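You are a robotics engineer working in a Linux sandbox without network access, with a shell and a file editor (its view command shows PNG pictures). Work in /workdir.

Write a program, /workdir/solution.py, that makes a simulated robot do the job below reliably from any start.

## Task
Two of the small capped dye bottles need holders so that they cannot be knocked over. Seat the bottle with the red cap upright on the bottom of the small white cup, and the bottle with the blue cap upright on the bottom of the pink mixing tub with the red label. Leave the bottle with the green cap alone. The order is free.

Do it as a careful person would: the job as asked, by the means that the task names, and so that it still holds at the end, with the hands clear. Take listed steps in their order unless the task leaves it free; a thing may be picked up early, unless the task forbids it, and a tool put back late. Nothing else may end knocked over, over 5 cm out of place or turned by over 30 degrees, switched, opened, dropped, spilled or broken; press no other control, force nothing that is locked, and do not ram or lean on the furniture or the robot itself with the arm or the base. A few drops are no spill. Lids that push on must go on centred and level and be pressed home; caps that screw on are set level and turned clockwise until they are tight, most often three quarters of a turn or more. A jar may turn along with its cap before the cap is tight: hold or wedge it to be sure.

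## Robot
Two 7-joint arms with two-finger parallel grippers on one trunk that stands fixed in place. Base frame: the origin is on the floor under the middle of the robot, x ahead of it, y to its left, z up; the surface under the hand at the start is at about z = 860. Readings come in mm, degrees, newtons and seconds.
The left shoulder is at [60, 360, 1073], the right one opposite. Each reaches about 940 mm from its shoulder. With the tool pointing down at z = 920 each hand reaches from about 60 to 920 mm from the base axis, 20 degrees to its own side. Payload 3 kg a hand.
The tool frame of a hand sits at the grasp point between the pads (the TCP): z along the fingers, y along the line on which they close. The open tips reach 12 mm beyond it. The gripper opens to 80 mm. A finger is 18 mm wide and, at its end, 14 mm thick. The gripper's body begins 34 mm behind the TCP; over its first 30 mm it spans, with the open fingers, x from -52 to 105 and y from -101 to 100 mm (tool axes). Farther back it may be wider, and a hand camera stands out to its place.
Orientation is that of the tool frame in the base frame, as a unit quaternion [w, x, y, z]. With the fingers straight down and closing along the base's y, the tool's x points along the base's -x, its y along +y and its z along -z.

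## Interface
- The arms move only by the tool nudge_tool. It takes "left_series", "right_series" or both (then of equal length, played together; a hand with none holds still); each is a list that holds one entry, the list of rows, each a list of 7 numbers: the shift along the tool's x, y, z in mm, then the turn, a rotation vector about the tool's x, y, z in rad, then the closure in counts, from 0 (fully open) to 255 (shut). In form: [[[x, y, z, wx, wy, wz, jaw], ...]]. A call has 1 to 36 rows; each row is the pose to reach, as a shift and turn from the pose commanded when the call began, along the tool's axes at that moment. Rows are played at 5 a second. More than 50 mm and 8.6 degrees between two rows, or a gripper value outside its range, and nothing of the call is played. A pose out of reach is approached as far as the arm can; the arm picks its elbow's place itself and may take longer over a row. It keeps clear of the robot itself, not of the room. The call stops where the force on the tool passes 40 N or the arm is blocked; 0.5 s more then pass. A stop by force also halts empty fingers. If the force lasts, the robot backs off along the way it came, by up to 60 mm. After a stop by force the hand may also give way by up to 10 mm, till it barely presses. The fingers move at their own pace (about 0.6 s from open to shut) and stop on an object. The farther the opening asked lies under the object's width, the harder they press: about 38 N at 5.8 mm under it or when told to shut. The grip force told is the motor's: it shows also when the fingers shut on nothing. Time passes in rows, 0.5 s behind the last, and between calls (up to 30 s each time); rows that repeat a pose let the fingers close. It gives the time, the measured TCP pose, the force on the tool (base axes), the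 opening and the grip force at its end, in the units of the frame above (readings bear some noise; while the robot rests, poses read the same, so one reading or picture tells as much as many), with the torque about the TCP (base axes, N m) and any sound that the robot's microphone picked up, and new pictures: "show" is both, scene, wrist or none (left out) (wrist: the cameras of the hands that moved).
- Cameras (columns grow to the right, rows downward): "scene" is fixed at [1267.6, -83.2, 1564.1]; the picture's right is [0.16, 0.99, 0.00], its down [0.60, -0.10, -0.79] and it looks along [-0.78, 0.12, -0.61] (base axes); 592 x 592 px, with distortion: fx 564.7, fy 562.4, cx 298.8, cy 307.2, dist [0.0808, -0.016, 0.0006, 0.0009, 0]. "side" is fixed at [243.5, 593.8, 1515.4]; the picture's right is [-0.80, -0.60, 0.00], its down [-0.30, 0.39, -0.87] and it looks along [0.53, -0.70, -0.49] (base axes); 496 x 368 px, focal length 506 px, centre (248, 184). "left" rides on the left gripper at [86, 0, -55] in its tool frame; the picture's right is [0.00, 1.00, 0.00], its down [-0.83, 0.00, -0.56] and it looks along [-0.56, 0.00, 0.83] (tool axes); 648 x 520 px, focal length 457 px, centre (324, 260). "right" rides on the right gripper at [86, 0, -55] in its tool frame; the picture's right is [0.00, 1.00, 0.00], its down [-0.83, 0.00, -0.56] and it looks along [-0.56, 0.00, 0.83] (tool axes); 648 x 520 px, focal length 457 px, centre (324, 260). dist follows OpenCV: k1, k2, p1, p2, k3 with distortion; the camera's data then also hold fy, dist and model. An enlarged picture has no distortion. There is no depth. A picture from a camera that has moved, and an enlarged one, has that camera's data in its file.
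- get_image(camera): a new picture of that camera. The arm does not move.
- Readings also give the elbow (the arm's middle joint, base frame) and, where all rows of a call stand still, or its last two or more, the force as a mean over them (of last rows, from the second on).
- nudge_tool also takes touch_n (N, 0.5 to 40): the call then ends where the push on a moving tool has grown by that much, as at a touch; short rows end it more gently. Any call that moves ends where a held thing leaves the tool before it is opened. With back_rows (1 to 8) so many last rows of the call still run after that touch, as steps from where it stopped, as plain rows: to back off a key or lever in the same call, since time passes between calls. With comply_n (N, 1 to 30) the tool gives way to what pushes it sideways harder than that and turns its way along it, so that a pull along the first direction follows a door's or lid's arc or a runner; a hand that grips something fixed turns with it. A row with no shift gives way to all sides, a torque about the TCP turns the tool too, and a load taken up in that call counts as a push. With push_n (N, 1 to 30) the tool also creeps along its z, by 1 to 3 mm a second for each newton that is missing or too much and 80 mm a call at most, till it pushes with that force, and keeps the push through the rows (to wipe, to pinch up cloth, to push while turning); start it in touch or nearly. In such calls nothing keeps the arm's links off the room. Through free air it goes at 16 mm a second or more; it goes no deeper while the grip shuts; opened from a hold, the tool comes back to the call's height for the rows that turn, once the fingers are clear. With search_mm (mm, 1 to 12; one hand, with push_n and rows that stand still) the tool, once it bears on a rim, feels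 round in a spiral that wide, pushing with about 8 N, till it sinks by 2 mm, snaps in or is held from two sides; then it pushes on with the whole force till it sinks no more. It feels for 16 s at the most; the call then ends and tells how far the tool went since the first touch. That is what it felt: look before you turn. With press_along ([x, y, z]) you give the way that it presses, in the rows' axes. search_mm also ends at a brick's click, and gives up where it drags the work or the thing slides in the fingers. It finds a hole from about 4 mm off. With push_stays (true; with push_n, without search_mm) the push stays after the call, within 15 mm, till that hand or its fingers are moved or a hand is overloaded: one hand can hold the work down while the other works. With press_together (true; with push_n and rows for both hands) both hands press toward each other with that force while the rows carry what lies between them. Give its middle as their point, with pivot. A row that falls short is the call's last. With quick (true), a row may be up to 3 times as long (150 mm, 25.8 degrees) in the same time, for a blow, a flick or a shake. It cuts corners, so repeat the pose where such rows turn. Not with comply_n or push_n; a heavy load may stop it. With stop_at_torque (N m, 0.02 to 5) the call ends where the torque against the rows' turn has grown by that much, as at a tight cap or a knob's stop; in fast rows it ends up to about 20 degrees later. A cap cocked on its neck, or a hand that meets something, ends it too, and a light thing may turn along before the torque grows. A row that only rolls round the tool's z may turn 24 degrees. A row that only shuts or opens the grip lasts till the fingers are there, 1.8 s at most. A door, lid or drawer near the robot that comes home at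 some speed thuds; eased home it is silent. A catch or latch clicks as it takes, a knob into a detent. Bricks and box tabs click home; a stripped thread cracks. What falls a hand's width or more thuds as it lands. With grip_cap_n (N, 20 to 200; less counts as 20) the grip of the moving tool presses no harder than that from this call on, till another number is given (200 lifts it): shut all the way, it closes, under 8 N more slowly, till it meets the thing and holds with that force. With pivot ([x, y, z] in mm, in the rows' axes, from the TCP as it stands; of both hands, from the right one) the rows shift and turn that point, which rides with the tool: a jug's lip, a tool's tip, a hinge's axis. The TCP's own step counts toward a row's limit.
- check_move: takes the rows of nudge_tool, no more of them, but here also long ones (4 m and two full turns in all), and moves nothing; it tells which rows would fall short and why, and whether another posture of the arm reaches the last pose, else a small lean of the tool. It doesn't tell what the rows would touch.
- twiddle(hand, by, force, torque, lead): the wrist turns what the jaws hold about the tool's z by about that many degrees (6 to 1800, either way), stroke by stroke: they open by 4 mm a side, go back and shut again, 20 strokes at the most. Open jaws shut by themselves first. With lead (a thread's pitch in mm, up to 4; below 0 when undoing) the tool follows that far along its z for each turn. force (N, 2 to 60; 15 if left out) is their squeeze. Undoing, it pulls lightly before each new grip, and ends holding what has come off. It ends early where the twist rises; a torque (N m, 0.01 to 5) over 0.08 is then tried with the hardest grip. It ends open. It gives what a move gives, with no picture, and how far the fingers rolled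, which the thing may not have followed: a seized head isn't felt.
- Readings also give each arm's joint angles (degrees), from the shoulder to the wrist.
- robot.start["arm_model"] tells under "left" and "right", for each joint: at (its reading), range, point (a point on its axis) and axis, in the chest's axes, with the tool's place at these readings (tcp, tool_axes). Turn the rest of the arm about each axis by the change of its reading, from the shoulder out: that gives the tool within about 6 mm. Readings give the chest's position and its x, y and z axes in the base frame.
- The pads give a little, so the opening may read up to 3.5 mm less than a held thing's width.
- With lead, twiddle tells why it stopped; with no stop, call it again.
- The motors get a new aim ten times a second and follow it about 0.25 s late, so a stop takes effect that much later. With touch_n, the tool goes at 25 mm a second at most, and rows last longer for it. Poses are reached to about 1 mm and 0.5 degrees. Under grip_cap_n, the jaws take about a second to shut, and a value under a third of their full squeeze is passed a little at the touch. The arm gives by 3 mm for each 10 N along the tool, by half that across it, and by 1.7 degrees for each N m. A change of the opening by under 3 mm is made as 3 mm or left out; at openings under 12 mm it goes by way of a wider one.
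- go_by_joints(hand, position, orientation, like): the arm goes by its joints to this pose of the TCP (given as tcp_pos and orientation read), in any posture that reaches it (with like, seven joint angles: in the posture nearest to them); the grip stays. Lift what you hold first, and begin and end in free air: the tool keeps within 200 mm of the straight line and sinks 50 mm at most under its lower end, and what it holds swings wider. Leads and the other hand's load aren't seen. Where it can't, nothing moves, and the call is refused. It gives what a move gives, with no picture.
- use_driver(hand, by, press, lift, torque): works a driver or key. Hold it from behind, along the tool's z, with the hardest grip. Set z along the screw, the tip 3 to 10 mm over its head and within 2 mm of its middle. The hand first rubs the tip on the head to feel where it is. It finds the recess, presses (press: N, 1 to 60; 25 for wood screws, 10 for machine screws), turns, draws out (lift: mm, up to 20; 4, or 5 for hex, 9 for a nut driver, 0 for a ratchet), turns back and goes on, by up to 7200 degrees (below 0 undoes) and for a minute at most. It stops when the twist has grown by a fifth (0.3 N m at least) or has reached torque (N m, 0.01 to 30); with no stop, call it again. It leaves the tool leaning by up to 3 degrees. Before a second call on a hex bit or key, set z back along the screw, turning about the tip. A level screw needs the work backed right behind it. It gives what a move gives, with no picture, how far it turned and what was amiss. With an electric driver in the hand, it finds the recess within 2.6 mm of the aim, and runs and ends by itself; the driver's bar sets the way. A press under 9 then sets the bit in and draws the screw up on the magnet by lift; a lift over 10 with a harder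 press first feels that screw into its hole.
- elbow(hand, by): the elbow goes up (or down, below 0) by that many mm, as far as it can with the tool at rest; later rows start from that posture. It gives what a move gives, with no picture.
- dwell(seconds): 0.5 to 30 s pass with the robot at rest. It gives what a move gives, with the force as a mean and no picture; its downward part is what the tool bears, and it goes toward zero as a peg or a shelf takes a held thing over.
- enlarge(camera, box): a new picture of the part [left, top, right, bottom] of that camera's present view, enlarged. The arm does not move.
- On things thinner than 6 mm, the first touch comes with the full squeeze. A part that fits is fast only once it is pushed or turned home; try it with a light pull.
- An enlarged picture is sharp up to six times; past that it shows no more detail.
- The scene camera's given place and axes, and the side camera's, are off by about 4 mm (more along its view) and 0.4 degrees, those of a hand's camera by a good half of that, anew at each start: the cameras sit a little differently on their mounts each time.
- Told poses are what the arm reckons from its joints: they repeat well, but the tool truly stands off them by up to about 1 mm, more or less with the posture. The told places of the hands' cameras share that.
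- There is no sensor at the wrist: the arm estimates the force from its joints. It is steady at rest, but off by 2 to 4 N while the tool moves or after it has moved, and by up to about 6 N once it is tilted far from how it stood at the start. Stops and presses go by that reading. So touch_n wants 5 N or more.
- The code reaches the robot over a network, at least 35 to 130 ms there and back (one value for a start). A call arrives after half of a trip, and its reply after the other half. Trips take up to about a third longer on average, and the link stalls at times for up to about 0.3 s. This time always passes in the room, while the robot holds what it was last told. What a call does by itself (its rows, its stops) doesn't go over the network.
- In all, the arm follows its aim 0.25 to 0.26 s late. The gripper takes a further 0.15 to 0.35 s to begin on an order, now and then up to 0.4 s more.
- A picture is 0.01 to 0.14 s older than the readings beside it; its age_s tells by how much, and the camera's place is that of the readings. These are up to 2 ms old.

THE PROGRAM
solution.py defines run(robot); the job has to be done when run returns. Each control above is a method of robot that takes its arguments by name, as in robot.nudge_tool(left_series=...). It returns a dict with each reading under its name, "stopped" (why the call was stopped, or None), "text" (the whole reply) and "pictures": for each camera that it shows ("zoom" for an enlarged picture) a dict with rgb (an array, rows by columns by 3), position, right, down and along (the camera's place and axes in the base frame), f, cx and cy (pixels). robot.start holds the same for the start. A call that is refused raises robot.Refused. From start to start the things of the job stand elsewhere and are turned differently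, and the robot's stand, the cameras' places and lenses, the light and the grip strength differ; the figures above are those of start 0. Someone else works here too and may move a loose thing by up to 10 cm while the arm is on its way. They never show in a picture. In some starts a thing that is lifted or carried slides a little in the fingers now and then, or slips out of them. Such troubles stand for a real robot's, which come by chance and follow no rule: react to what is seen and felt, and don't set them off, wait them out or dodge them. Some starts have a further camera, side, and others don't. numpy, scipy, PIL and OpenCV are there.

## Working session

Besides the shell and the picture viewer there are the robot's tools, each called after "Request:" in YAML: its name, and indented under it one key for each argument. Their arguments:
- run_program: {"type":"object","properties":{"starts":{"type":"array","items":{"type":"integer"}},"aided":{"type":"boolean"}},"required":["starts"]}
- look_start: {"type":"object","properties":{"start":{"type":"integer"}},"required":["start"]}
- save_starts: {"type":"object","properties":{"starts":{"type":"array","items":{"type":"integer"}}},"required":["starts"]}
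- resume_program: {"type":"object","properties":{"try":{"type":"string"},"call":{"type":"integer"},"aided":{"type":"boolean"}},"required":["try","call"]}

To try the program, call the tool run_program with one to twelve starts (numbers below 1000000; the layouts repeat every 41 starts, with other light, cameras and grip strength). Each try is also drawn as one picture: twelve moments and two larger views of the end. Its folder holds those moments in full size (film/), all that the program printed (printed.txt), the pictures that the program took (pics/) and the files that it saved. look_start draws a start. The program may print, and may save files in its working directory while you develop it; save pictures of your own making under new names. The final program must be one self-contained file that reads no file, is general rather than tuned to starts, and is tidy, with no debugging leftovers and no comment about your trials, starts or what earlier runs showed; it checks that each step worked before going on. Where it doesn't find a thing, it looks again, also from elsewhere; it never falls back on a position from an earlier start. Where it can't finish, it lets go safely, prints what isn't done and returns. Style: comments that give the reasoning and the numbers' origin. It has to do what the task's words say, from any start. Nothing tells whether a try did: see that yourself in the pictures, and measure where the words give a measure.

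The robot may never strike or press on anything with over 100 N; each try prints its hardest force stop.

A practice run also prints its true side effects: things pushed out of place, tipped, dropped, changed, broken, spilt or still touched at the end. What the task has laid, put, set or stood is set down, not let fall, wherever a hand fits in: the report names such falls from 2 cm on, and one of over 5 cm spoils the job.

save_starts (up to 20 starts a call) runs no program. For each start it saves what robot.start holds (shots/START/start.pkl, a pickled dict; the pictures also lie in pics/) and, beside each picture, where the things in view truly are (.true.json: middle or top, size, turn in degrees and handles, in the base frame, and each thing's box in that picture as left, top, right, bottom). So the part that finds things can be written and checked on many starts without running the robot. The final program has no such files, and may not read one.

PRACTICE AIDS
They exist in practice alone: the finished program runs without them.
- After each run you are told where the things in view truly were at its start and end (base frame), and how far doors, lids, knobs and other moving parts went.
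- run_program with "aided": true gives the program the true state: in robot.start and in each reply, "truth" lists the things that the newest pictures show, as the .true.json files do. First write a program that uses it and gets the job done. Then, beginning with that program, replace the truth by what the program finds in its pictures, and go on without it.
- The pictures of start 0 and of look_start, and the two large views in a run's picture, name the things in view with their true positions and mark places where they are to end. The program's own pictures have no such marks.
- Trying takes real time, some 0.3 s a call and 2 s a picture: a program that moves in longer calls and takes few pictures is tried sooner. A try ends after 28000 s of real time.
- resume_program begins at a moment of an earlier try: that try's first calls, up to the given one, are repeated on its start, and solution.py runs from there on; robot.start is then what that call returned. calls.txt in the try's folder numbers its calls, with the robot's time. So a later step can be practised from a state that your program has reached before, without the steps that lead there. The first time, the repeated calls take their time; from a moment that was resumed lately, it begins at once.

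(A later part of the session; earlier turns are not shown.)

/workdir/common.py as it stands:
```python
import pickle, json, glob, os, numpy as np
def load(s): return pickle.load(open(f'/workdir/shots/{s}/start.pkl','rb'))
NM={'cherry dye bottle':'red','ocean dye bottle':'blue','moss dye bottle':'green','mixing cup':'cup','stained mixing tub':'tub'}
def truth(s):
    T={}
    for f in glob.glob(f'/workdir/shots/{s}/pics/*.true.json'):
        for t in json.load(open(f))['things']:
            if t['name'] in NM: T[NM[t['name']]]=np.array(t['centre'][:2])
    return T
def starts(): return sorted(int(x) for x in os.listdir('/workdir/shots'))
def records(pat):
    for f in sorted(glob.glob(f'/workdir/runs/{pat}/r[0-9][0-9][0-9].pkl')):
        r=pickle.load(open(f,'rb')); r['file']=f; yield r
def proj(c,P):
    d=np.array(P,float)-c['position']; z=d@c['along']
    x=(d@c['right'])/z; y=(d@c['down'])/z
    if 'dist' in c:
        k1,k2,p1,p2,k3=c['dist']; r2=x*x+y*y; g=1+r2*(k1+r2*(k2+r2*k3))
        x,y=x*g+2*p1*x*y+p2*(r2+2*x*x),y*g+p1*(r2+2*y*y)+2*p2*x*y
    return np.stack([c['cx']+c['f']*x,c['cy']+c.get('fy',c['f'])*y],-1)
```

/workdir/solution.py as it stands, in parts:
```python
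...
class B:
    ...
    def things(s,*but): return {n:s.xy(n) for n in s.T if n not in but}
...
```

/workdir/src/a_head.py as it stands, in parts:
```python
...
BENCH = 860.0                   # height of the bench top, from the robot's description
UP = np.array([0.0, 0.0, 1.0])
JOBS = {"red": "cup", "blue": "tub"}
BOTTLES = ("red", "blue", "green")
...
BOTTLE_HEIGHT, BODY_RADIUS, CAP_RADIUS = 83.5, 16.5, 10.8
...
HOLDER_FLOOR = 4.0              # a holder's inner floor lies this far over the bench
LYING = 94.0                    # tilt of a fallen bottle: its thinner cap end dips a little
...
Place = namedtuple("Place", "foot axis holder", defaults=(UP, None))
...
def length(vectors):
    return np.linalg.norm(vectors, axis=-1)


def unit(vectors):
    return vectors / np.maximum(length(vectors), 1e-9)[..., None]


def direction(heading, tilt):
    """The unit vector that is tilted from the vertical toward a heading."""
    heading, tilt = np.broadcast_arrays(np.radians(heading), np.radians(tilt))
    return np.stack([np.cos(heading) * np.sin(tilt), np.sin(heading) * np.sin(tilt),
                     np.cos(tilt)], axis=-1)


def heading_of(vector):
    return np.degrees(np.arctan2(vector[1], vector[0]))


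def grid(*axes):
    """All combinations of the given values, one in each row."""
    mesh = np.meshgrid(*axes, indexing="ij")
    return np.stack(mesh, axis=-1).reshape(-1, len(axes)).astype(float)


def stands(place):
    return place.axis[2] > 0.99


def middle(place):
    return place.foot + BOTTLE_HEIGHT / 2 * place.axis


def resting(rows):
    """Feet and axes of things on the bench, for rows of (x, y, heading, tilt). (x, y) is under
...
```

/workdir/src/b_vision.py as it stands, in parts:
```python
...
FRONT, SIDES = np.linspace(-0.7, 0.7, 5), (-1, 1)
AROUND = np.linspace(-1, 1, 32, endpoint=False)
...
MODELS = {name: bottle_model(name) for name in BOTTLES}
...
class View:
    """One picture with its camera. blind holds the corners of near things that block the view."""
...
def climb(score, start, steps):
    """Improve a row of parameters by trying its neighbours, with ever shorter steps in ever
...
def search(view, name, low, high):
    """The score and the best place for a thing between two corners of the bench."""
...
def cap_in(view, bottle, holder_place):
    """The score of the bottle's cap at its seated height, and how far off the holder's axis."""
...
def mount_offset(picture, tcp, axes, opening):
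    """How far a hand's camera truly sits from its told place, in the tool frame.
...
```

```bash
cd /workdir && cat > src/c_plan.py <<'EOF'
# ---------------------------------------------------------------------------------------------
# Planning. A hand's pose is a row (x, y, z, yaw, lean): the TCP, the heading that the hand
# faces with its camera behind it, and how far the fingers swing from straight down toward that
# heading. So the jaws always close along a level line. Leaning outward adds reach.
# ---------------------------------------------------------------------------------------------

SHOULDERS = {"left": np.array([60.0, 360.0, 1073.0]), "right": np.array([60.0, -360.0, 1073.0])}
REACH = 712.0                   # shoulder to wrist: 719 mm in the arm model, less a margin
YAW_RANGE = {"left": (-195, 100), "right": (-100, 195)}     # of the last joint, about the bearing
TRAVEL = BENCH + 215            # from this TCP height on, a held bottle passes over the tub
OPEN = 48.0                     # 7 mm on each side of the bottle's body
OPEN_IN_HOLDER = 31.0           # frees the cap, and leaves the fingers 4 mm to the cup's wall

# How a bottle sits in a hand: its foot in the tool frame, and the lean that has it upright.
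Hold = namedtuple("Hold", "foot angle")
Move = namedtuple("Move", "cost hand hold pick goals put")

# Points on the gripper, in the tool frame: the palm, then the box on one side of it and the
# camera on the other. From the robot's description and the scene camera's pictures.
GRIPPER = np.array(
    [(side * x, y, z) for x, z in ((16, -34), (20, -42), (25, -75)) for side in SIDES
     for y in np.linspace(-101, 101, 15)]
    + [(x, y, z) for x, z in ((-52, -42), (-31, -42), (-52, -82), (50, -72), (74, -58), (93, -46),
                              (107, -67)) for y in (-21, 0, 21)], dtype=float)


def finger(side, opening):
    """The corners of a finger in the tool frame: 14 mm thick at its end, 26 mm near the palm."""
    return np.array([(x, side * (opening / 2 + out), z) for x in (-9, 9)
                     for out, z in ((0, 12), (14, 12), (14, -4), (26, -24), (26, -34), (0, -34))])


def held_axis(angle):
    return direction(180, 180 - angle)


def grip_at(station, angle):
    """The hold with the pads' middle, 4 mm beyond the TCP, that far from the bottle's foot."""
    return Hold(np.array([0.0, 0.0, 4.0]) - station * held_axis(angle), angle)


def held_outline(hold):
    """Points on a held bottle, in the tool frame."""
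    turn = np.pi * AROUND[::4, None]
    ring = np.cos(turn) * held_axis(hold.angle + 90) + np.sin(turn) * np.array([0, 1, 0])
    return np.vstack([hold.foot + height * held_axis(hold.angle) + radius * ring for height, radius
                      in ((0, BODY_RADIUS), (26, BODY_RADIUS), (52, BODY_RADIUS),
                          (BOTTLE_HEIGHT, CAP_RADIUS))])


def tool_axes(poses):
    yaw, lean = poses[..., 3], poses[..., 4]
    return np.stack([direction(yaw, -90 - lean), direction(yaw + 90, 90),
                     direction(yaw, 180 - lean)], axis=-1)


def placed(points, poses):
    """Points of the tool frame in the base frame, for each of the poses."""
    return poses[..., None, :3] + points @ np.swapaxes(tool_axes(poses), -1, -2)


def wrist(hand, poses):
    """The wrist's middle: by the arm model 207 mm behind the TCP and 88 mm off the tool's axis."""
    along = tool_axes(poses)[..., 2]
    behind = poses[..., :3] - 207 * along
    inward = SHOULDERS[hand] - behind
    return behind + 88 * unit(inward - (inward * along).sum(-1, keepdims=True) * along)


def within_reach(hand, poses):
    """The poses, drawn level toward the shoulder as far as the arm needs."""
    poses = np.array(poses, dtype=float)
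    inward = unit(SHOULDERS[hand][:2] - poses[..., :2])
    for _ in range(5):
        excess = np.maximum(length(wrist(hand, poses) - SHOULDERS[hand]) - REACH, 0)
        poses[..., :2] += excess[..., None] * inward
    return poses


def at_height(poses, z):
    poses = np.array(poses, dtype=float)
    poses[..., 2] = z
    return poses


def lowest(lean, holder):
    """The lowest TCP height: the fingertips stay over the bench, the palm over a holder's rim."""
    cos, sin = np.cos(np.radians(lean)), np.abs(np.sin(np.radians(lean)))
    if holder is None:
        return BENCH + 2 + 12 * cos + 9 * sin
    return BENCH + HOLDERS[holder].height + 2 - (34 * cos - 16 * sin)


def clearance(points, things):
    """The least distance from each set of points to the things, taken as solid cylinders."""
    least = np.full(points.shape[:-2], 999.0)
    for name, place in things.items():
        height, radius = BOTTLE_HEIGHT + 1.5, BODY_RADIUS + 1
        if name in HOLDERS:         # a seated bottle may stand out of it
            height = max(HOLDERS[name].height, height + HOLDER_FLOOR)
            radius = HOLDERS[name].rim_radius
        along = (points - place.foot) @ place.axis
        aside = length(points - place.foot - along[..., None] * place.axis)
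        beyond = np.maximum(np.abs(along - height / 2) - height / 2, 0)
        least = np.minimum(least, np.hypot(np.maximum(aside - radius, 0), beyond).min(-1))
    return least


def best_pose(hand, place, hold, things, near=None):
    """The cheapest (cost, pose) in which a hand with this hold has a bottle at the place and can
    come and go from above, or None. With near, only poses turned about like that one count."""
    bearing = heading_of(place.foot - SHOULDERS[hand])
    low, high = YAW_RANGE[hand]
    if stands(place):
        turns = np.arange(low, high + 1, 5.0)
    else:                           # the jaws have to close across a lying bottle
        turns = (heading_of(place.axis) - bearing) % 180 + np.arange(-360, 360, 180)
    yaws = bearing + turns[(low <= turns) & (turns <= high)]
    if near is not None:
        yaws = yaws[np.abs(yaws - near[3]) < 25]
    poses = np.zeros((len(yaws), 5))
    poses[:, 3] = yaws
    poses[:, 4] = hold.angle - np.degrees(np.arctan2(direction(yaws, 90) @ place.axis, place.axis[2]))
    poses[:, :3] = place.foot - tool_axes(poses) @ hold.foot
    short = np.maximum(lowest(poses[:, 4], place.holder) - poses[:, 2], 0)
    poses[:, 2] += short

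    # At full stretch the way up bends toward the shoulder; a holder leaves little room for that.
    ways = within_reach(hand, np.linspace(poses, at_height(poses, TRAVEL), 5))
    bend = length(ways[..., :2] - poses[:, :2])
    usable = ((bend[0] < 0.5) & (bend[-1] < (16 if place.holder else 80)) & (short < 10)
              & (np.abs(poses[:, 4]) < 68))
    if not usable.any():
        return None
    poses, ways, bend, short = poses[usable], ways[:, usable], bend[-1, usable], short[usable]

    others = {name: other for name, other in things.items() if name != place.holder}
    parts = np.vstack([GRIPPER, finger(-1, OPEN), finger(1, OPEN), held_outline(hold)])
    wrists = wrist(hand, ways)      # the wrist is taken as a ball of 65 mm radius
    gaps = np.min([clearance(placed(parts, ways), others).min(0),
                   clearance(wrists[..., None, :], things).min(0) - 65,
                   placed(GRIPPER, poses)[..., 2].min(-1) - BENCH,
                   wrists[0, :, 2] - BENCH - 65], axis=0)
    # A point of cost is worth a mm of room; more than 25 mm of room is worth nothing more.
    turns = np.abs(poses[:, 3] - (bearing if near is None else near[3]))
    costs = (25 - np.minimum(gaps, 25) + (0.05 if near is None else 1) * turns
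             + 0.15 * np.abs(poses[:, 4]) + 0.1 * bend + short)
    costs[gaps < (4 if near is None else 1)] = np.inf
    return (costs.min(), poses[costs.argmin()]) if np.isfinite(costs.min()) else None


def best_put(hand, goals, hold, things, near=None):
    """The cheapest (cost, pose, place) for goals given as (cost, place), or None."""
    best = None
    for extra, place in sorted(goals, key=lambda goal: goal[0]):
        if best and extra > best[0]:
            break
        found = best_pose(hand, place, hold, things, near)
        if found and (best is None or extra + found[0] < best[0]):
            best = (extra + found[0], found[1], place)
    return best


def moves(source, holds, goals, things):
    """All ways to take a bottle from its place to one of the goals, the cheapest first."""
    found = []
    for hand, hold in product(SHOULDERS, holds):
        if clearance(GRIPPER, {"bottle": Place(hold.foot, held_axis(hold.angle))}) < 3:
            continue
        pick = best_pose(hand, source, hold, things)
        put = pick and best_put(hand, goals, hold, things)
        if put:
            found.append(Move(pick[0] + put[0], hand, hold, pick[1], goals, put[1]))
    return sorted(found, key=lambda move: move.cost)


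def seat_in(holder, things):
    return Place(things[holder].foot + HOLDER_FLOOR * UP, UP, holder)


def free_spots(area, source, holder, things):
    """(cost, foot) of spots in the area that have room round them and are handy for the holder."""
    shoulder = min(SHOULDERS.values(), key=lambda point: length(point - things[holder].foot))
    feet = grid(np.linspace(area[0][0], area[1][0], 4), np.arange(area[0][1], area[1][1], 35), [BENCH])
    room = clearance(feet[:, None], things)
    # Within 740 mm of the shoulder a hand takes a bottle without leaning.
    costs = (0.3 * np.maximum(130 - room, 0) + 0.02 * length(feet - source.foot)
             + 0.5 * np.maximum(length((feet - shoulder)[:, :2]) - 740, 0))
    return [(costs[k], feet[k]) for k in np.argsort(costs)[:16] if room[k] > 45]


def plan(source, holder, things, area):
    """Yields moves of the bottle at source: to its holder if it can be, else a step toward that."""
    spots = free_spots(area, source, holder, things)
    standing = [(cost, Place(foot)) for cost, foot in spots]
    if stands(source):
        # The cap is held as deep as lets the foot reach the floor before the palm meets the rim.
        # Leaning costs depth in the tub, so there a far bottle is first brought nearer.
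        def hold_for(angle):
            needed = lowest(angle, holder) + 2 - BENCH - HOLDER_FLOOR - 4 * np.cos(np.radians(angle))
            return grip_at(np.clip(needed, 72, 78), angle)

        seat = seat_in(holder, things)
        holds = [hold_for(angle) for angle in range(-30, 37, 3)]
        least = min((abs(hold.angle) for hand, hold in product(SHOULDERS, holds)
                     if best_pose(hand, seat, hold, things)), default=None)
        if least is None:
            return
        limit = max(least + 3, 15) if holder == "tub" else 90
        yield from moves(source, [hold for hold in holds if abs(hold.angle) <= limit],
                         [(0, seat)], things)
        yield from moves(source, [grip_at(72, angle) for angle in range(-40, 46, 5)], standing, things)
    else:
        # The quarter turn that stands a bottle up is shared between the leans at the two ends.
        righting = [grip_at(station, side * angle)
                    for station, side, angle in product((44, 72), SIDES, range(44, 66, 5))]
        yield from moves(source, righting, standing, things)
        # That takes a hand from the cap's side. Failing that, the bottle is laid down where it can.
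        lying = [(cost, Place(*(part[0] for part in resting(np.array([[*foot[:2], heading, LYING]])))))
                 for (cost, foot), heading in product(spots[:6], (120, 180, 240))]
        lying = [(cost, place) for cost, place in lying
                 if any(best_pose(hand, place, hold, things) for hand, hold in product(SHOULDERS, righting))]
        turning = [grip_at(station, side * angle)
                   for station, side, angle in product((25, 44, 72), SIDES, range(44, 140, 10))]
        yield from moves(source, turning, lying, things)


EOF
cat > src/d_main.py <<'EOF'
# ---------------------------------------------------------------------------------------------
# Doing.
# ---------------------------------------------------------------------------------------------

WORK_AREA = np.array([(450.0, -750.0), (1050.0, 750.0)])    # the bench, as far as the arms reach
SURE = 0.63                     # things score about 0.85 in a hand's picture, look-alikes under 0.6
LIKELY = 0.5                    # enough for a thing that shows where it is expected
EMPTY = 15.0                    # jaws that read less than this hold no bottle
MOVES_PER_BOTTLE = 10


class Setback(Exception):
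    """A step didn't work out. A new look and a new plan may mend it."""


class Stuck(Exception):
    """There is nothing left to try for this bottle."""


def own_side(hand, x, y, z, yaw=0.0):
    """A pose with the fingers straight down, mirrored for the right hand."""
    side = np.sign(SHOULDERS[hand][1])
    return np.array([x, side * y, z, side * yaw, 0.0])


class Worker:
    def __init__(self, robot):
        self.robot, self.reading = robot, robot.start
        self.yaws = dict.fromkeys(SHOULDERS, 0.0)
        self.openings = dict.fromkeys(SHOULDERS, 80.0)
        self.mounts = {hand: mount_offset(robot.start["pictures"][hand], *self.frame(hand),
                                          robot.start[hand + "_width"]) for hand in SHOULDERS}
        self.things = {}            # where the things are believed to be
        self.last_seen = {}         # where to begin looking for one that is missing
        self.fresh = set()          # what a hand's camera showed in the latest look
        self.seated = set()
        self.views = {}
        self.load = self.hold = None    # (hand, bottle) and its hold, while one is held
        self.blocked = []           # poses on the way to which a hand met something
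        self.area = None

    # --- Readings and looks ---

    def frame(self, hand):
        w, x, y, z = self.reading[hand + "_orientation"]
        return np.array(self.reading[hand + "_tcp_pos"]), Rotation.from_quat([x, y, z, w]).as_matrix()

    def pose(self, hand):
        """The measured pose. The yaw counts on past a half turn, as the last joint does."""
        tcp, axes = self.frame(hand)
        yaw = heading_of(axes[:, 1]) - 90
        self.yaws[hand] = yaw + 360 * round((self.yaws[hand] - yaw) / 360)
        return np.array([*tcp, self.yaws[hand], np.degrees(np.arctan2(-axes[2, 0], -axes[2, 2]))])

    def view(self, camera, picture, with_load=False):
        """A hand's view leaves out its fingers and, unless it is asked for, what they hold."""
        if camera not in SHOULDERS:
            return View(picture)
        tcp, axes = self.frame(camera)
        blind = [finger(side, self.reading[camera + "_width"]) * (1.2, 1, 1.15) for side in SIDES]
        if self.load and self.load[0] == camera and not with_load:
            blind.append(held_outline(self.hold) * (1, 1.25, 1.1))
        return View(picture, axes @ self.mounts[camera], [tcp + part @ axes.T for part in blind])

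    def look(self):
        """Bring what is known up to date from the latest pictures."""
        if self.load:
            self.measure_hold()
        held = self.load and self.load[1]
        views = {camera: self.view(camera, picture)
                 for camera, picture in self.reading["pictures"].items()}
        self.fresh = set()
        for bottle, holder in JOBS.items():
            for camera, place in self.locate(holder, views):
                if camera in SHOULDERS and bottle != held:
                    # A bottle that leans on the wall has its cap farther out than an upright
                    # one can. A cap scores about 0.9, an empty holder under 0.45.
                    score, off_axis = cap_in(views[camera], bottle, place)
                    if score > 0.65 and off_axis < HOLDERS[holder].foot_radius - BODY_RADIUS - 2:
                        self.seated.add(bottle)
                        self.last_seen[bottle] = place.foot
                        self.things.pop(bottle, None)
        for bottle in BOTTLES:
            if bottle != held and bottle not in self.seated:
                self.locate(bottle, views)

    def locate(self, name, views):
        """Look for a thing and note its place. Gives (camera, place) for each view that shows it."""
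        known = self.things.get(name)
        # A thing may have been moved by 10 cm; the cap of one that fell lies farther off still.
        window = (known.foot[:2] - 180, known.foot[:2] + 180) if known else WORK_AREA
        found = []
        for camera, view in views.items():
            score, place = search(view, name, *window)
            expected = bool(known and place and length(middle(place) - middle(known)) < 20
                            and place.axis @ known.axis > 0.9)
            if score < (LIKELY if expected else SURE):
                continue
            if name in BOTTLES and any(length((middle(place) - self.things[holder].foot)[:2])
                                       < HOLDERS[holder].foot_radius
                                       for holder in HOLDERS if holder in self.things):
                continue            # it is in a holder, not on the bench
            # The fixed cameras place a thing only to some 15 mm, so they just tell of changes.
            if camera in SHOULDERS or not expected:
                found.append((camera not in SHOULDERS, length(view.eye - place.foot) / score ** 3,
                              camera, place))
        if found:
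            fixed, _, _, place = min(found, key=lambda entry: entry[:2])
            self.things[name], self.last_seen[name] = place, middle(place)
            if not fixed:
                self.fresh.add(name)
        return [entry[2:] for entry in found]

    def measure_hold(self):
        """The bottle may have slid or swung in the fingers: fit it in the hand's picture."""
        hand, bottle = self.load
        tcp, axes = self.frame(hand)
        view = self.view(hand, self.reading["pictures"][hand], with_load=True)
        pads = np.array([0.0, 0.0, 4.0])

        def in_tool(rows):
            """Feet and axes for rows of (shift along the bottle, shift across it, angle)."""
            along, across = held_axis(rows[:, 2]), held_axis(rows[:, 2] + 90)
            return pads + rows[:, :1] * along + rows[:, 1:2] * across, along

        def score(rows, grain):
            feet, along = in_tool(rows)
            return view.score(MODELS[bottle], tcp + feet @ axes.T, along @ axes.T, grain)

        along = (self.hold.foot - pads) @ held_axis(self.hold.angle)
        rows = grid(along + np.arange(-14, 9, 2), np.arange(-8, 9, 2),
                    self.hold.angle + np.arange(-90, 91, 3))
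        value, row = climb(score, rows[score(rows, 1.5).argmax()], (1.5, 1.5, 2))
        if value > LIKELY:
            self.hold = Hold(in_tool(row[None])[0][0], row[2])

    def obstacles(self, bottle):
        return {name: place for name, place in self.things.items() if name != bottle}

    # --- Motions ---

    def rows(self, hand, poses):
        """Poses as rows of nudge_tool: shifts and turns from where the hand is now."""
        tcp, axes = self.frame(hand)
        poses = within_reach(hand, poses)
        turns = Rotation.from_matrix(axes.T @ tool_axes(poses)).as_rotvec()
        jaw = np.full(len(poses), round(255 * (1 - self.openings[hand] / 80)))
        return {hand + "_series": [np.column_stack([(poses[:, :3] - tcp) @ axes, turns, jaw]).tolist()]}

    def nudge(self, hand, poses, **options):
        self.reading = self.robot.nudge_tool(**self.rows(hand, poses), **options)
        if self.load and self.reading[self.load[0] + "_width"] < EMPTY:
            self.load = None
            raise Setback("the bottle slipped out of the fingers")

    def move(self, hand, waypoints, speed=180.0, show=None, touch_n=None):
        """Go through the waypoints at that many mm/s and at most 28 degrees/s, easing in and out.
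        With touch_n the hand stops at a touch, and the result tells whether it did."""
        path = np.vstack([self.pose(hand), waypoints])
        steps = np.diff(path, axis=0)
        times = np.cumsum([0, *np.maximum(length(steps[:, :3]) / speed, length(steps[:, 3:]) / 28) + 1e-3])
        calls = int(np.ceil(times[-1] / 6))     # 6 s fit into a call and turn less than half round
        for call in range(calls):
            pace = np.ones(int(np.ceil(5 * times[-1] / calls)) + 2)
            pace[[1, -2]], pace[[0, -1]] = 2 / 3, 1 / 3
            moments = (call + np.cumsum(pace) / pace.sum()) * times[-1] / calls
            poses = np.column_stack([np.interp(moments, times, column) for column in path.T])
            options = {"show": show if call == calls - 1 else None, "touch_n": touch_n}
            self.nudge(hand, poses, **{key: value for key, value in options.items() if value})
            if self.reading["stopped"] and touch_n:
                return True
            # Poses are reached to about 2 mm and 0.5 degrees.
            if length(self.pose(hand) - within_reach(hand, poses[-1])) > 6:
                raise Setback(f"the {hand} hand fell short: {self.reading['stopped'] or 'no reach'}")
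        if show:
            self.look()
        return False

    def set_jaws(self, hand, opening):
        self.openings[hand] = opening
        self.nudge(hand, [self.pose(hand)] * 2)

    def rise(self, hand, speed=80.0, show=None):
        pose = self.pose(hand)
        self.move(hand, at_height(pose, max(pose[2], TRAVEL)), speed, show)

    def travel(self, hand, pose, show=None):
        """Go to a pose by way of the travelling height."""
        start = self.pose(hand)
        way = [at_height(start, max(start[2], TRAVEL)), at_height(pose, max(pose[2], TRAVEL)), pose]
        self.move(hand, way, 110.0 if self.load else 180.0, show)

    def make_room(self, hand):
        """Park the other hand high up at its own side."""
        other = "left" if hand == "right" else "right"
        parked = own_side(other, 420, 500, 1250)
        if length(self.pose(other) - parked) > 20:
            self.travel(other, parked)

    def can_reach(self, move):
        """Ask the robot whether the joints allow the whole move."""
        over_pick, over_put = at_height(move.pick, TRAVEL), at_height(move.put, TRAVEL)
        poses = np.vstack([np.linspace(self.pose(move.hand), over_pick, 8)[1:], move.pick,
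                           np.linspace(over_pick, over_put, 8), move.put])
        return "every row is in reach" in self.robot.check_move(**self.rows(move.hand, poses))["text"]

    # --- Steps of the job ---

    def survey(self, x=520.0, y=280.0, z=1330.0, yaw=0.0):
        """Look at the whole bench from high up, with each hand over its own half."""
        for hand in sorted(SHOULDERS, key=lambda hand: self.pose(hand)[2]):     # the lower one first
            self.openings[hand] = 80.0
            self.travel(hand, own_side(hand, x, y, z, yaw), show="both")

    def find(self, name):
        """Look round the place where a thing was seen last, then over the bench from several sides."""
        def missing():
            return name not in self.things and name not in self.seated

        for turn in (0, 50, -50) if name in self.last_seen else ():
            if missing():
                spot = self.last_seen[name]
                hand = min(SHOULDERS, key=lambda hand: length(SHOULDERS[hand] - spot))
                yaw = heading_of(spot - SHOULDERS[hand]) + turn
                # From this pose the camera has the spot in the middle of its free view.
                self.make_room(hand)
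                self.openings[hand] = 80.0
                self.travel(hand, np.array([*(spot - 80 * direction(yaw, 90))[:2], 1150, yaw, 0]), "both")
        for viewpoint in ((520, 280, 1330, 0), (560, 420, 1250, -50), (560, 200, 1250, 40),
                          (430, 200, 1200, -15)):
            if missing():
                self.survey(*viewpoint)
        return not missing()

    def choose(self, bottle, holder):
        """The best move of the bottle that the arm can make and that hasn't met anything before."""
        for move in plan(self.things[bottle], holder, self.obstacles(bottle), self.area):
            if all(length(pose - met) > 20 for met in self.blocked for pose in (move.pick, move.put)):
                self.make_room(move.hand)
                if self.can_reach(move):
                    return move
        raise Stuck("no hand can get it there")

    def pick(self, bottle, move):
        """Take the bottle. It is looked at from just above and again between the open fingers."""
        hand, pose = move.hand, move.pick
        self.openings[hand] = OPEN
        self.travel(hand, at_height(pose, pose[2] + 65), show="both")
        for slack, lowered in ((15, False), (5, True)):
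            if bottle not in self.fresh:
                if not lowered or bottle in self.things:
                    self.things.pop(bottle, None)
                raise Setback("the bottle isn't where it was")
            found = best_pose(hand, self.things[bottle], move.hold, self.obstacles(bottle), near=pose)
            if not found or length(found[1][:3] - pose[:3]) > slack:
                raise Setback("things have moved")
            if not lowered:
                pose = found[1]
                if self.move(hand, [at_height(pose, pose[2] + 45), pose], 25, "wrist", touch_n=8):
                    self.blocked.append(pose)
                    raise Setback("the hand met something on its way down")
        self.set_jaws(hand, 0.0)
        del self.things[bottle]
        if self.reading[hand + "_width"] < EMPTY:
            raise Setback("the jaws closed on nothing")
        self.load, self.hold = (hand, bottle), move.hold
        self.rise(hand, show="wrist")

    def carry(self, goals):
        """Take the held bottle over the best goal, till a look from there confirms the pose."""
        hand, bottle = self.load
        holder, pose = goals[0][1].holder, None
        for _ in range(5):
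            if holder:
                goals = [(0, seat_in(holder, self.things))]
            if pose is not None and (not holder or holder in self.fresh):
                found = best_put(hand, goals, self.hold, self.things, near=pose)
                if found and length(found[1][:3] - pose[:3]) < 12:
                    return found[1:]
            elif pose is not None and np.allclose(goals[0][1].foot, place.foot):
                # No camera shows the holder now, so step back for a wider view.
                self.travel(hand, pose + (*(-100 * direction(pose[3], 90))[:2], 280, 0, 0), "both")
                goals = [(0, seat_in(holder, self.things))]
            found = best_put(hand, goals, self.hold, self.things)
            if not found:
                break
            _, pose, place = found
            self.travel(hand, at_height(pose, TRAVEL), show="both")
        raise Setback("there is no clear way to put the bottle down")

    def set_down(self, pose, holder=None):
        """Lower the bottle until it touches, let go and draw the hand straight up."""
        hand, bottle = self.load
        self.move(hand, [at_height(pose, max(self.pose(hand)[2] - 15, pose[2] + 12)),
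                         at_height(pose, pose[2] + 12)], 60)
        self.move(hand, at_height(pose, max(pose[2] - 6, lowest(pose[4], holder))), 10, touch_n=5)
        tcp, axes = self.frame(hand)
        self.last_seen[bottle], self.load = tcp + axes @ self.hold.foot, None
        self.set_jaws(hand, OPEN_IN_HOLDER if holder else OPEN)
        self.rise(hand, 60, "wrist")

    def withdraw(self, hand, origin):
        """After a setback: a bottle still in the hand goes back, and the hand rises clear."""
        self.rise(hand)
        if self.load:
            self.travel(hand, at_height(origin, TRAVEL))
            self.set_down(origin)

    def seat(self, bottle, holder):
        """Move the bottle until it is seen upright in its holder."""
        for _ in range(MOVES_PER_BOTTLE):
            for name in (holder, bottle):
                if not self.find(name):
                    raise Stuck(f"no camera shows the {name}" + " bottle" * (name == bottle))
            if bottle in self.seated:
                return
            move = self.choose(bottle, holder)
            try:
                self.pick(bottle, move)
                pose, place = self.carry(move.goals)
                self.set_down(pose, place.holder)
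            except Setback as setback:
                print(f"{bottle} bottle: {setback}; looking again")
                self.withdraw(move.hand, move.pick)
        if bottle not in self.seated:
            raise Stuck("it didn't get there in the moves allowed")


def run(robot):
    worker = Worker(robot)
    worker.survey()
    for name in (*HOLDERS, *BOTTLES):
        worker.find(name)
    feet = np.array([place.foot[:2] for place in worker.things.values()])
    # Free spots are taken amid the things: the bench's edge is before them, clutter behind them.
    centre = feet.mean(0)
    worker.area = ((max(centre[0] - 45, feet[:, 0].min()), feet[:, 1].min() - 60),
                   (min(centre[0] + 45, feet[:, 0].max()), feet[:, 1].max() + 60))
    for _ in range(2):
        undone = {}
        for bottle, holder in JOBS.items():
            try:
                worker.seat(bottle, holder)
            except Stuck as reason:
                undone[bottle] = reason
        worker.seated.clear()
        worker.survey()
        if worker.seated == set(JOBS):
            undone = {}
            break
    for bottle, reason in undone.items():
        print(f"Not done: the {bottle} bottle isn't seated in the {JOBS[bottle]}; {reason}.")
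    if not undone:
        print("Both bottles stand upright in their holders.")
EOF
cat > dev_tail.py <<'EOF'


# ---- development harness (not part of the solution) ----
import pickle as _pk, time as _tm, builtins as _bi, traceback as _tb
_NM={'cherry dye bottle':'red','ocean dye bottle':'blue','moss dye bottle':'green','mixing cup':'cup','stained mixing tub':'tub'}
_LOG=open('log.txt','w'); _T={}; _N=[0,0]
def _log(*a): _bi.print(*a,file=_LOG,flush=True)
def print(*a): _bi.print(*a); _log('PRINT',*a)
def _r(x,n=0): return np.round(np.asarray(x,float),n).tolist() if n else np.round(np.asarray(x,float)).astype(int).tolist()
_nudge=Worker.nudge
def nudge(self,hand,poses,**o):
    _N[1]+=1
    try: _nudge(self,hand,poses,**o)
    finally:
        r=self.reading
        for t in r.get('truth',[]):
            if t['name'] in _NM: _T[_NM[t['name']]]=t
        if r.get('pictures') and SAVE:
            _N[0]+=1; _pk.dump({k:v for k,v in r.items() if k!='text'}|{'all':dict(_T),'hold':self.load and tuple(self.hold),'load':self.load,'mounts':self.mounts},open(f'r{_N[0]:03d}.pkl','wb'))
        fn=[f.name for f in _tb.extract_stack() if f.name in('survey','find','pick','carry','set_down','withdraw','make_room','rise','set_jaws')]
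        _log(f"{r['time_s']:6.1f} n{_N[1]} r{_N[0] if r.get('pictures') else '-'} {'/'.join(fn)} {hand} {_r(self.pose(hand))} w{r[hand+'_width']} F{r[hand+'_wrist_force'][2]} {(r['stopped'] or '')[:60]}",*[l for l in r['text'].split('\n') if 'sound' in l or 'heard' in l])
Worker.nudge=nudge
_look=Worker.look
def look(self):
    old=dict(self.things); t=_tm.process_time(); _look(self); o=[]
    for n,p in self.things.items():
        m=middle(p); e=''
        if n in _T: e=f" e{np.linalg.norm(m[:2]-_T[n]['centre'][:2]):.1f}"
        if n not in old or length(middle(old[n])-m)>8: e+=f" NEW{_r(m[:2])}"+('' if stands(p) else f" lying {heading_of(p.axis):.0f}")
        if n in self.fresh or 'NEW' in e: o.append(n+e)
    if self.load:
        a=held_axis(self.hold.angle); o.append(f"HOLD st {(np.array([0,0,4])-self.hold.foot)@a:.1f} x {(self.hold.foot-[0,0,4])@held_axis(self.hold.angle+90):.1f} ang {self.hold.angle:.1f}")
        if self.load[1] in _T:
            tcp,ax=self.frame(self.load[0]); t_=_T[self.load[1]]; o.append(f"err {_r(tcp+ax@(self.hold.foot+42.5*a)-t_['centre'],1)} tilt {np.degrees(np.arccos((ax@a)[2])):.0f}/{t_['tilt']}")
    _log('      look',f'{_tm.process_time()-t:.1f}s',', '.join(o),'seated',sorted(self.seated))
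Worker.look=look
_choose=Worker.choose
def choose(self,b,h):
    t=_tm.process_time(); m=_choose(self,b,h); g=m.goals[0][1]
    kind='seat' if g.holder else 'stand' if stands(g) else 'lay'
    _log('MOVE',b,kind,m.hand,f"cost {m.cost:.0f} st {length(m.hold.foot-[0,0,4]):.0f} ang {m.hold.angle}",_r(m.pick),_r(m.put),f'{_tm.process_time()-t:.1f}s')
    if kind!='seat': _bi.print(b,kind,m.hand,round(length(m.hold.foot-[0,0,4])),m.hold.angle)
    return m
Worker.choose=choose
_can=Worker.can_reach
def can_reach(self,m):
    ok=_can(self,m)
    if not ok: _log('   no reach',m.hand,_r(m.pick),_r(m.put))
    return ok
Worker.can_reach=can_reach
SAVE=True
EOF
cat > build.sh <<'EOF'
#!/bin/bash
# build.sh [dev] [extra file]
cd /workdir; cat src/a_head.py src/b_vision.py src/c_plan.py src/d_main.py > solution.py; cp solution.py sol.py
if [ "$1" = dev ]; then cat dev_tail.py $2 >> solution.py; fi
EOF
chmod +x build.sh; ./build.sh dev
cat > evalp.py <<'EOF'
from common import *
import time, sol
from sol import *
for s in starts():
    T=truth(s); things={n:Place(np.r_[p,860.]) for n,p in T.items()}
    feet=np.array(list(T.values())); c=feet.mean(0)
    area=((max(c[0]-45,feet[:,0].min()),feet[:,1].min()-60),(min(c[0]+45,feet[:,0].max()),feet[:,1].max()+60))
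    o=[]
    for b,h in JOBS.items():
        t=time.time(); ob={n:p for n,p in things.items() if n!=b}
        m=next(plan(things[b],h,ob,area),None)
        o.append(f"{b} {'seat' if m.goals[0][1].holder else 'RELAY'} {m.hand[0]} c{m.cost:.0f} a{m.hold.angle} y{m.pick[3]:.0f}/{m.put[3]:.0f} z{m.pick[2]-860:.0f}/{m.put[2]-864:.0f} {time.time()-t:.1f}s" if m else b+' NONE')
        del things[b]
    print(s,' | '.join(o))
EOF
python3 evalp.py
```

```text
0 red seat r c3 a3 y25/37 z76/76 1.2s | blue seat l c4 a9 y-20/-40 z82/82 0.4s
1 red seat l c0 a0 y-11/15 z76/76 0.7s | blue seat r c17 a-15 y187/22 z82/84 0.2s
2 red seat l c1 a0 y-50/-13 z76/76 1.3s | blue seat r c0 a0 y28/-2 z81/81 0.5s
3 red seat r c0 a0 y13/25 z76/76 1.0s | blue seat r c1 a0 y35/-4 z81/81 0.4s
4 red seat l c2 a6 y-30/-9 z76/76 1.0s | blue seat r c0 a0 y16/16 z81/81 0.4s
5 red seat l c4 a12 y-24/6 z76/76 0.6s | blue RELAY r c21 a30 y20/25 z75/71 0.3s
6 red seat l c5 a18 y-35/-24 z76/76 0.6s | blue seat r c0 a0 y12/-11 z81/81 0.3s
7 red seat l c1 a0 y10/7 z76/76 0.8s | blue seat l c0 a0 y-21/-35 z81/81 0.6s
8 red seat r c2 a6 y22/23 z76/76 0.7s | blue seat r c2 a0 y-50/-1 z81/81 0.3s
9 red seat l c4 a12 y0/12 z76/76 0.5s | blue seat r c15 a24 y22/22 z82/88 0.5s
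10 red seat l c0 a0 y-21/-4 z76/76 0.7s | blue RELAY r c23 a25 y22/-1 z76/72 0.5s
11 red seat l c1 a0 y-39/-29 z76/76 1.4s | blue seat r c2 a0 y44/3 z81/81 0.4s
12 red seat l c0 a0 y-9/-18 z76/76 0.9s | blue seat r c0 a0 y40/-10 z81/81 0.5s
13 red seat l c0 a0 y-36/2 z76/76 1.2s | blue seat r c0 a0 y27/7 z81/81 0.5s
14 red seat l c7 a12 y-22/-62 z76/76 0.7s | blue seat r c3 a9 y26/26 z82/82 0.3s
15 red seat l c0 a0 y-3/12 z76/76 0.7s | blue seat l c2 a6 y-16/-43 z82/82 0.3s
16 red seat l c2 a6 y-5/4 z76/76 0.8s | blue seat l c4 a9 y-12/-29 z82/82 0.3s
17 red seat l c4 a15 y-19/-1 z76/76 0.6s | blue seat l c0 a0 y-20/-35 z81/81 0.7s
18 red seat r c4 a12 y18/32 z76/76 0.6s | blue seat r c0 a0 y23/-1 z81/81 0.6s
19 red seat l c5 a15 y-37/-22 z76/76 0.8s | blue seat r c3 a9 y20/8 z82/82 0.3s
20 red seat l c0 a0 y-24/-14 z76/76 1.0s | blue seat r c0 a0 y9/-3 z81/81 0.5s
21 red seat l c6 a18 y-48/-21 z76/76 0.6s | blue seat r c2 a6 y2/-14 z82/82 0.2s
22 red seat l c0 a0 y-26/11 z76/76 1.0s | blue seat r c3 a9 y29/12 z82/82 0.3s
23 red seat r c0 a0 y9/28 z76/76 1.0s | blue seat r c2 a0 y-17/1 z81/81 0.4s
24 red seat l c8 a24 y-52/-18 z76/76 1.5s | blue seat l c5 a-9 y-86/-38 z82/82 0.8s
25 red seat l c10 a30 y-28/-11 z75/75 0.3s | blue seat r c5 a-9 y48/-1 z82/82 0.3s
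26 red seat l c0 a0 y-16/-7 z76/76 0.9s | blue seat l c2 a3 y-30/-29 z82/82 0.5s
27 red seat r c6 a12 y15/39 z76/76 0.8s | blue seat r c1 a0 y32/15 z81/81 0.5s
28 red seat l c2 a6 y-17/-21 z76/76 0.5s | blue seat r c0 a0 y23/9 z81/81 0.4s
29 red seat l c0 a0 y-38/-8 z76/76 0.9s | blue seat r c4 a-6 y16/5 z82/82 0.3s
```

```bash
cd /workdir && sed -i 's/limit = max(least + 3, 15)/limit = max(least + 3, 18)/' src/c_plan.py && ./build.sh dev
```

```text
(no output)
```

Request:
run_program:
  starts: [1,5,11]
  aided: true

```text
start 1: the program ran to its end; ended at 77 s after 26 calls; force stops 0; side effects: none; picture: runs/008_start1/film.png
truly, at the start (base frame, mm): cherry dye bottle middle [720.0, 229.0, 902.0], turned 36.0 degrees; mixing cup middle [754.0, 543.0, 900.0], turned -122.0 degrees; ocean dye bottle middle [844.0, -36.0, 902.0], turned -38.0 degrees; stained mixing tub middle [690.0, -111.0, 918.0], turned 93.0 degrees
truly, at the end (base frame, mm): cherry dye bottle middle [755.0, 543.0, 906.0], turned 63.0 degrees; mixing cup middle [754.0, 543.0, 900.0], turned -121.0 degrees; ocean dye bottle middle [686.0, -115.0, 906.0], turned -9.0 degrees; stained mixing tub middle [687.0, -113.0, 918.0], turned 96.0 degrees
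truly, parts that move: frets drawer slides from 0 (shut) to 320 (open) mm: 0 at the start, 0 to 0 on the way, 0 at the end; knobs drawer slides from 0 (shut) to 320 (open) mm: 0 at the start, 0 to 0 on the way, 0 at the end; bridges drawer slides from 0 (shut) to 320 (open) mm: 0 at the start, 0 to 0 on the way, 0 at the end; branding press die slides from 0 (shut) to 22 (open) mm: 0 at the start, 0 to 0 on the way, 0 at the end; branding press sliding table slides from 0 (shut) to 140 (open) mm: 0 at the start, 0 to 0 on the way, 0 at the end
Both bottles stand upright in their holders.

start 5: the program ran to its end; ended at 166 s after 55 calls; force stops 0; side effects: none; picture: runs/008_start5/film.png
truly, at the start (base frame, mm): cherry dye bottle middle [807.0, 29.0, 902.0], turned 17.0 degrees; mixing cup middle [709.0, 431.0, 900.0], turned 170.0 degrees; ocean dye bottle middle [888.0, -51.0, 902.0], turned -117.0 degrees; stained mixing tub middle [753.0, -222.0, 918.0], turned -109.0 degrees
truly, at the end (base frame, mm): cherry dye bottle middle [711.0, 430.0, 906.0], turned 47.0 degrees; mixing cup middle [709.0, 430.0, 900.0], turned 169.0 degrees; ocean dye bottle middle [755.0, -221.0, 906.0], turned -150.0 degrees; stained mixing tub middle [753.0, -222.0, 918.0], turned -109.0 degrees
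truly, parts that move: frets drawer slides from 0 (shut) to 320 (open) mm: 0 at the start, 0 to 0 on the way, 0 at the end; nuts drawer slides from 0 (shut) to 320 (open) mm: 0 at the start, 0 to 0 on the way, 0 at the end; bridges drawer slides from 0 (shut) to 320 (open) mm: 0 at the start, 0 to 0 on the way, 0 at the end; knobs drawer slides from 0 (shut) to 320 (open) mm: 0 at the start, 0 to 0 on the way, 0 at the end; branding press die slides from 0 (shut) to 22 (open) mm: 0 at the start, 0 to 0 on the way, 0 at the end; branding press sliding table slides from 0 (shut) to 140 (open) mm: 0 at the start, 0 to 0 on the way, 0 at the end; branding press switch turns from 0 (shut) to 44 (open) degrees: -0 at the start, -0 to -0 on the way, -0 at the end; branding press lever turns from 0 (shut) to 80 (open) degrees: -0 at the start, -0 to -0 on the way, -0 at the end
blue stand right 72 30
blue bottle: there is no clear way to put the bottle down; looking again
Both bottles stand upright in their holders.

start 11: the program ran to its end; ended at 75 s after 26 calls; force stops 0; side effects: none; picture: runs/008_start11/film.png
truly, at the start (base frame, mm): cherry dye bottle middle [654.0, 154.0, 902.0], turned -124.0 degrees; mixing cup middle [654.0, 36.0, 900.0], turned 77.0 degrees; ocean dye bottle middle [762.0, -183.0, 902.0], turned 123.0 degrees; stained mixing tub middle [773.0, -327.0, 918.0], turned -81.0 degrees; moss dye bottle middle [700.0, -482.0, 902.0], turned -90.0 degrees
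truly, at the end (base frame, mm): cherry dye bottle middle [654.0, 39.0, 906.0], turned -116.0 degrees; mixing cup middle [654.0, 36.0, 900.0], turned 77.0 degrees; ocean dye bottle middle [772.0, -332.0, 906.0], turned 77.0 degrees; stained mixing tub middle [773.0, -327.0, 918.0], turned -81.0 degrees
truly, parts that move: frets drawer slides from 0 (shut) to 320 (open) mm: 0 at the start, 0 to 0 on the way, 0 at the end; bridges drawer slides from 0 (shut) to 320 (open) mm: 0 at the start, 0 to 0 on the way, 0 at the end; knobs drawer slides from 0 (shut) to 320 (open) mm: 0 at the start, 0 to 0 on the way, 0 at the end
Both bottles stand upright in their holders.
```

```bash
cd /workdir && cat runs/008_start11/log.txt; echo; sed -n '/MOVE blue/,$p' runs/008_start5/log.txt | head -60
```

```text
   2.1 n1 r1 survey left [520, 280, 1330, 0, 0] w80.0 F0.2 
      look 2.4s cup e2.3 NEW[655, 34], tub e9.1 NEW[764, -329], red e2.5 NEW[654, 152], blue e10.5 NEW[752, -183], green e6.9 NEW[693, -484] seated []
   5.9 n2 r2 survey right [520, -280, 1330, 0, 0] w80.0 F-0.1 
      look 1.1s cup e2.0, tub e0.8 NEW[774, -327], blue e1.7 NEW[764, -182], green e0.7 seated []
  10.9 n3 r- make_room right [419, -500, 1250, 0, 0] w80.0 F1.2 
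MOVE red seat left cost 1 st 72 ang 0 [654, 152, 936, -39, 0] [654, 38, 940, -28, 0] 1.3s
  14.2 n4 r3 pick left [653, 152, 1001, -39, 0] w48.1 F-1.1 
      look 0.9s cup e0.5, red e1.0 seated []
  18.8 n5 r4 pick left [656, 153, 936, -39, 0] w48.1 F0.5 
      look 0.3s red e1.4 seated []
  20.6 n6 r- pick/set_jaws left [656, 153, 936, -39, 0] w25.8 F-1.6 
  23.4 n7 r5 pick/rise left [656, 153, 1075, -39, 0] w25.8 F-2.1 
      look 0.4s cup e0.8, blue e7.0, HOLD st 67.3 x -5.4 ang -2.5, err [-1.6, 2.1, 4.2] tilt 3/2 seated []
  26.0 n8 r6 carry left [659, 34, 1074, -29, -2] w25.8 F-2.2 
      look 0.9s cup e0.5, blue e3.3, HOLD st 67.2 x -5.3 ang -2.8, err [-1.5, 0.8, 4.7] tilt 0/3 seated []
  30.1 n9 r- set_down left [658, 34, 947, -28, -3] w24.9 F-0.3 
  32.1 n10 r- set_down left [659, 34, 942, -28, -3] w24.9 F-0.1 stopped in row 7 (left hand): the force on the tool changed 
  34.1 n11 r- set_down/set_jaws left [658, 34, 942, -28, -3] w31.9 F-0.3 
  37.5 n12 r7 set_down/rise left [658, 34, 1075, -28, -3] w31.9 F-1.0 
      look 0.3s cup e0.4, blue e4.2 seated ['red']
  42.3 n13 r- make_room left [422, 502, 1251, 0, 0] w31.9 F-0.5 
MOVE blue seat right cost 2 st 77 ang 0 [765, -186, 941, 49, 0] [774, -327, 945, 3, 0] 0.4s
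  46.6 n14 r8 pick right [765, -186, 1006, 49, 0] w48.1 F0.8 
      look 0.6s blue e0.4 seated ['red']
  51.0 n15 r9 pick right [762, -184, 941, 49, 0] w48.1 F1.0 
      look 0.3s blue e0.7 seated ['red']
  52.7 n16 r- pick/set_jaws right [762, -184, 941, 49, 0] w23.6 F1.1 
  55.5 n17 r10 pick/rise right [761, -184, 1075, 49, 0] w23.6 F-2.3 
      look 0.3s HOLD st 78.1 x 2.5 ang 1.5, err [0.4, 1.5, -1.5] tilt 2/2 seated ['red']
  58.5 n18 r11 carry right [771, -327, 1075, 3, 2] w23.6 F-0.7 
      look 0.7s tub e0.8, HOLD st 81.9 x 6.2 ang 3.0, err [4.1, -0.2, -5.6] tilt 1/2 seated ['red']
  62.2 n19 r- set_down right [767, -328, 962, 3, 3] w22.0 F0.6 
  64.7 n20 r- set_down right [767, -328, 949, 3, 3] w22.0 F2.1 stopped in row 10 (right hand): the force on the tool change
  65.7 n21 r- set_down/set_jaws right [767, -328, 950, 3, 3] w31.2 F1.1 
  68.8 n22 r12 set_down/rise right [768, -327, 1075, 3, 3] w31.2 F-1.2 
      look 0.2s tub e0.5 seated ['blue', 'red']
  72.0 n23 r13 survey right [521, -280, 1331, 0, 0] w80.0 F-0.9 
      look 0.7s cup e2.3, tub e1.2, green e0.3 seated ['blue', 'red']
  75.3 n24 r14 survey left [520, 280, 1330, 0, 0] w79.8 F-0.4 
      look 0.6s cup e3.3 seated ['blue', 'red']
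PRINT Both bottles stand upright in their holders.

MOVE blue stand right cost 18 st 72 ang 30 [886, -57, 935, 20, 30] [736, -48, 935, 0, 30] 0.3s
  49.8 n14 r8 pick right [885, -57, 1001, 20, 30] w48.0 F0.7 
      look 0.8s blue e1.1 seated ['red']
  54.4 n15 r9 pick right [888, -51, 935, 21, 30] w48.0 F0.8 
      look 0.2s blue e2.5 seated ['red']
  56.6 n16 r- pick/set_jaws right [888, -51, 935, 21, 30] w23.5 F0.2 
  59.5 n17 r10 pick/rise right [883, -53, 1074, 21, 30] w23.5 F-1.0 
      look 0.2s HOLD st 69.3 x -1.9 ang 29.2, err [0.0, -0.2, 2.0] tilt 1/0 seated ['red']
  62.1 n18 r11 carry right [738, -48, 1076, 0, 29] w23.5 F-0.2 
      look 0.7s HOLD st 69.3 x -3.1 ang 28.5, err [-0.2, -0.5, 2.3] tilt 1/1 seated ['red']
  66.0 n19 r- set_down right [741, -47, 944, 0, 28] w23.5 F0.5 
  68.5 n20 r- set_down right [740, -48, 935, 0, 28] w23.5 F0.5 stopped in row 9 (right hand): the force on the tool changed
  69.6 n21 r- set_down/set_jaws right [740, -48, 935, 0, 28] w48.5 F0.4 
  73.0 n22 r12 set_down/rise right [739, -48, 1076, 0, 28] w48.5 F-1.0 
      look 0.2s  seated ['red']
  75.7 n23 r13 find right [666, -82, 1149, 24, 1] w79.9 F-0.7 
      look 0.8s tub e0.8, blue e0.8 NEW[739, -48] seated ['red']
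MOVE blue seat right cost 0 st 77 ang 0 [739, -48, 941, 25, 0] [754, -222, 945, 11, 0] 0.5s
  79.2 n24 r14 pick right [738, -47, 1005, 25, 0] w48.0 F0.3 
      look 0.7s blue e0.6 seated ['red']
  83.5 n25 r15 pick right [739, -48, 942, 24, 0] w48.0 F1.3 
      look 0.2s blue e1.1 seated ['red']
  85.3 n26 r- pick/set_jaws right [738, -48, 941, 24, 0] w22.3 F0.5 
  88.2 n27 r16 pick/rise right [738, -48, 1075, 24, 0] w22.3 F-1.1 
      look 0.2s HOLD st 77.6 x 2.7 ang 1.5, err [0.9, 0.9, -0.3] tilt 2/0 seated ['red']
  91.2 n28 r17 carry right [751, -223, 1076, 11, 1] w22.3 F-0.7 
      look 0.7s tub e0.8, HOLD st 93.6 x 3.4 ang -44.0, err [36.5, 7.2, 1.4] tilt 45/1 seated ['red']
  96.0 n29 r18 carry right [753, -222, 1076, -59, -44] w22.3 F0.1 
      look 0.6s HOLD st 77.9 x 2.9 ang 2.8, err [-0.3, -0.2, -0.9] tilt 47/44 seated ['red']
  99.5 n30 r19 carry right [695, -138, 1244, -59, -44] w22.3 F0.6 
      look 0.6s HOLD st 77.9 x 2.0 ang 1.5, err [-0.3, -0.1, -1.0] tilt 46/44 seated ['red']
 104.2 n31 r20 carry right [752, -224, 1075, 11, 1] w22.3 F-1.6 
      look 0.6s tub e1.1, green e0.7, HOLD st 95.3 x 3.8 ang -43.5, err [38.1, 6.9, -0.2] tilt 45/1 seated ['red']
 109.1 n32 r21 carry right [753, -222, 1075, -59, -43] w22.3 F0.1 
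      look 0.6s HOLD st 78.7 x 3.7 ang 2.8, err [0.0, 0.2, -2.4] tilt 46/43 seated ['red']
 112.6 n33 r22 carry right [695, -139, 1244, -59, -44] w22.3 F-0.8 
      look 0.6s HOLD st 78.2 x 2.6 ang 1.8, err [0.2, 0.4, -1.3] tilt 45/44 seated ['red']
 117.3 n34 r23 carry right [752, -223, 1075, 11, 2] w22.3 F0.1 
      look 0.7s tub e0.8, HOLD st 96.1 x 3.2 ang -44.0, err [38.2, 6.5, 0.1] tilt 46/2 seated ['red']
PRINT blue bottle: there is no clear way to put the bottle down; looking again
 119.3 n35 r- withdraw/rise right [752, -223, 1075, 11, 2] w22.3 F0.1 
 122.1 n36 r- withdraw right [737, -48, 1074, 25, 0] w22.3 F-1.1 
 125.4 n37 r- withdraw/set_down right [738, -48, 952, 25, 0] w22.3 F0.0 
 128.0 n38 r- withdraw/set_down right [739, -48, 941, 25, 0] w22.3 F2.0 stopped in row 10 (right hand): the force on the tool change
 129.6 n39 r- withdraw/set_down/set_jaws right [739, -48, 941, 25, 0] w48.5 F2.0 
 133.1 n40 r24 withdraw/set_down/rise right [739, -47, 1075, 25, 0] w48.5 F-0.6 
      look 0.2s blue e0.4 NEW[739, -47] seated ['red']
MOVE blue seat right cost 0 st 77 ang 0 [739, -47, 941, 25, 0] [754, -222, 945, 11, 0] 0.4s
 135.4 n41 r25 pick right [739, -47, 1005, 25, 0] w48.5 F1.5 
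      look 0.7s blue e0.6 seated ['red']
 139.8 n42 r26 pick right [739, -48, 942, 24, 0] w48.5 F0.7 
      look 0.3s blue e0.8 seated ['red']
 141.6 n43 r- pick/set_jaws right [740, -48, 942, 24, 0] w22.1 F0.7 
 144.5 n44 r27 pick/rise right [740, -48, 1075, 24, 0] w22.1 F-1.4 
      look 0.2s HOLD st 78.8 x 4.3 ang 3.0, err [2.0, 0.9, -1.6] tilt 3/0 seated ['red']
 147.4 n45 r28 carry right [750, -223, 1075, 11, 3] w22.1 F0.5 
      look 0.8s tub e1.0, HOLD st 75.4 x -0.9 ang 0.5, err [-0.6, -0.6, 2.2] tilt 2/2 seated ['red']
 151.5 n46 r- set_down right [755, -222, 955, 11, 1] w22.1 F-0.1 
 154.0 n47 r- set_down right [755, -222, 946, 11, 0] w22.1 F3.1 
 155.6 n48 r- set_down/set_jaws right [755, -221, 943, 11, 0] w31.2 F0.8 
```

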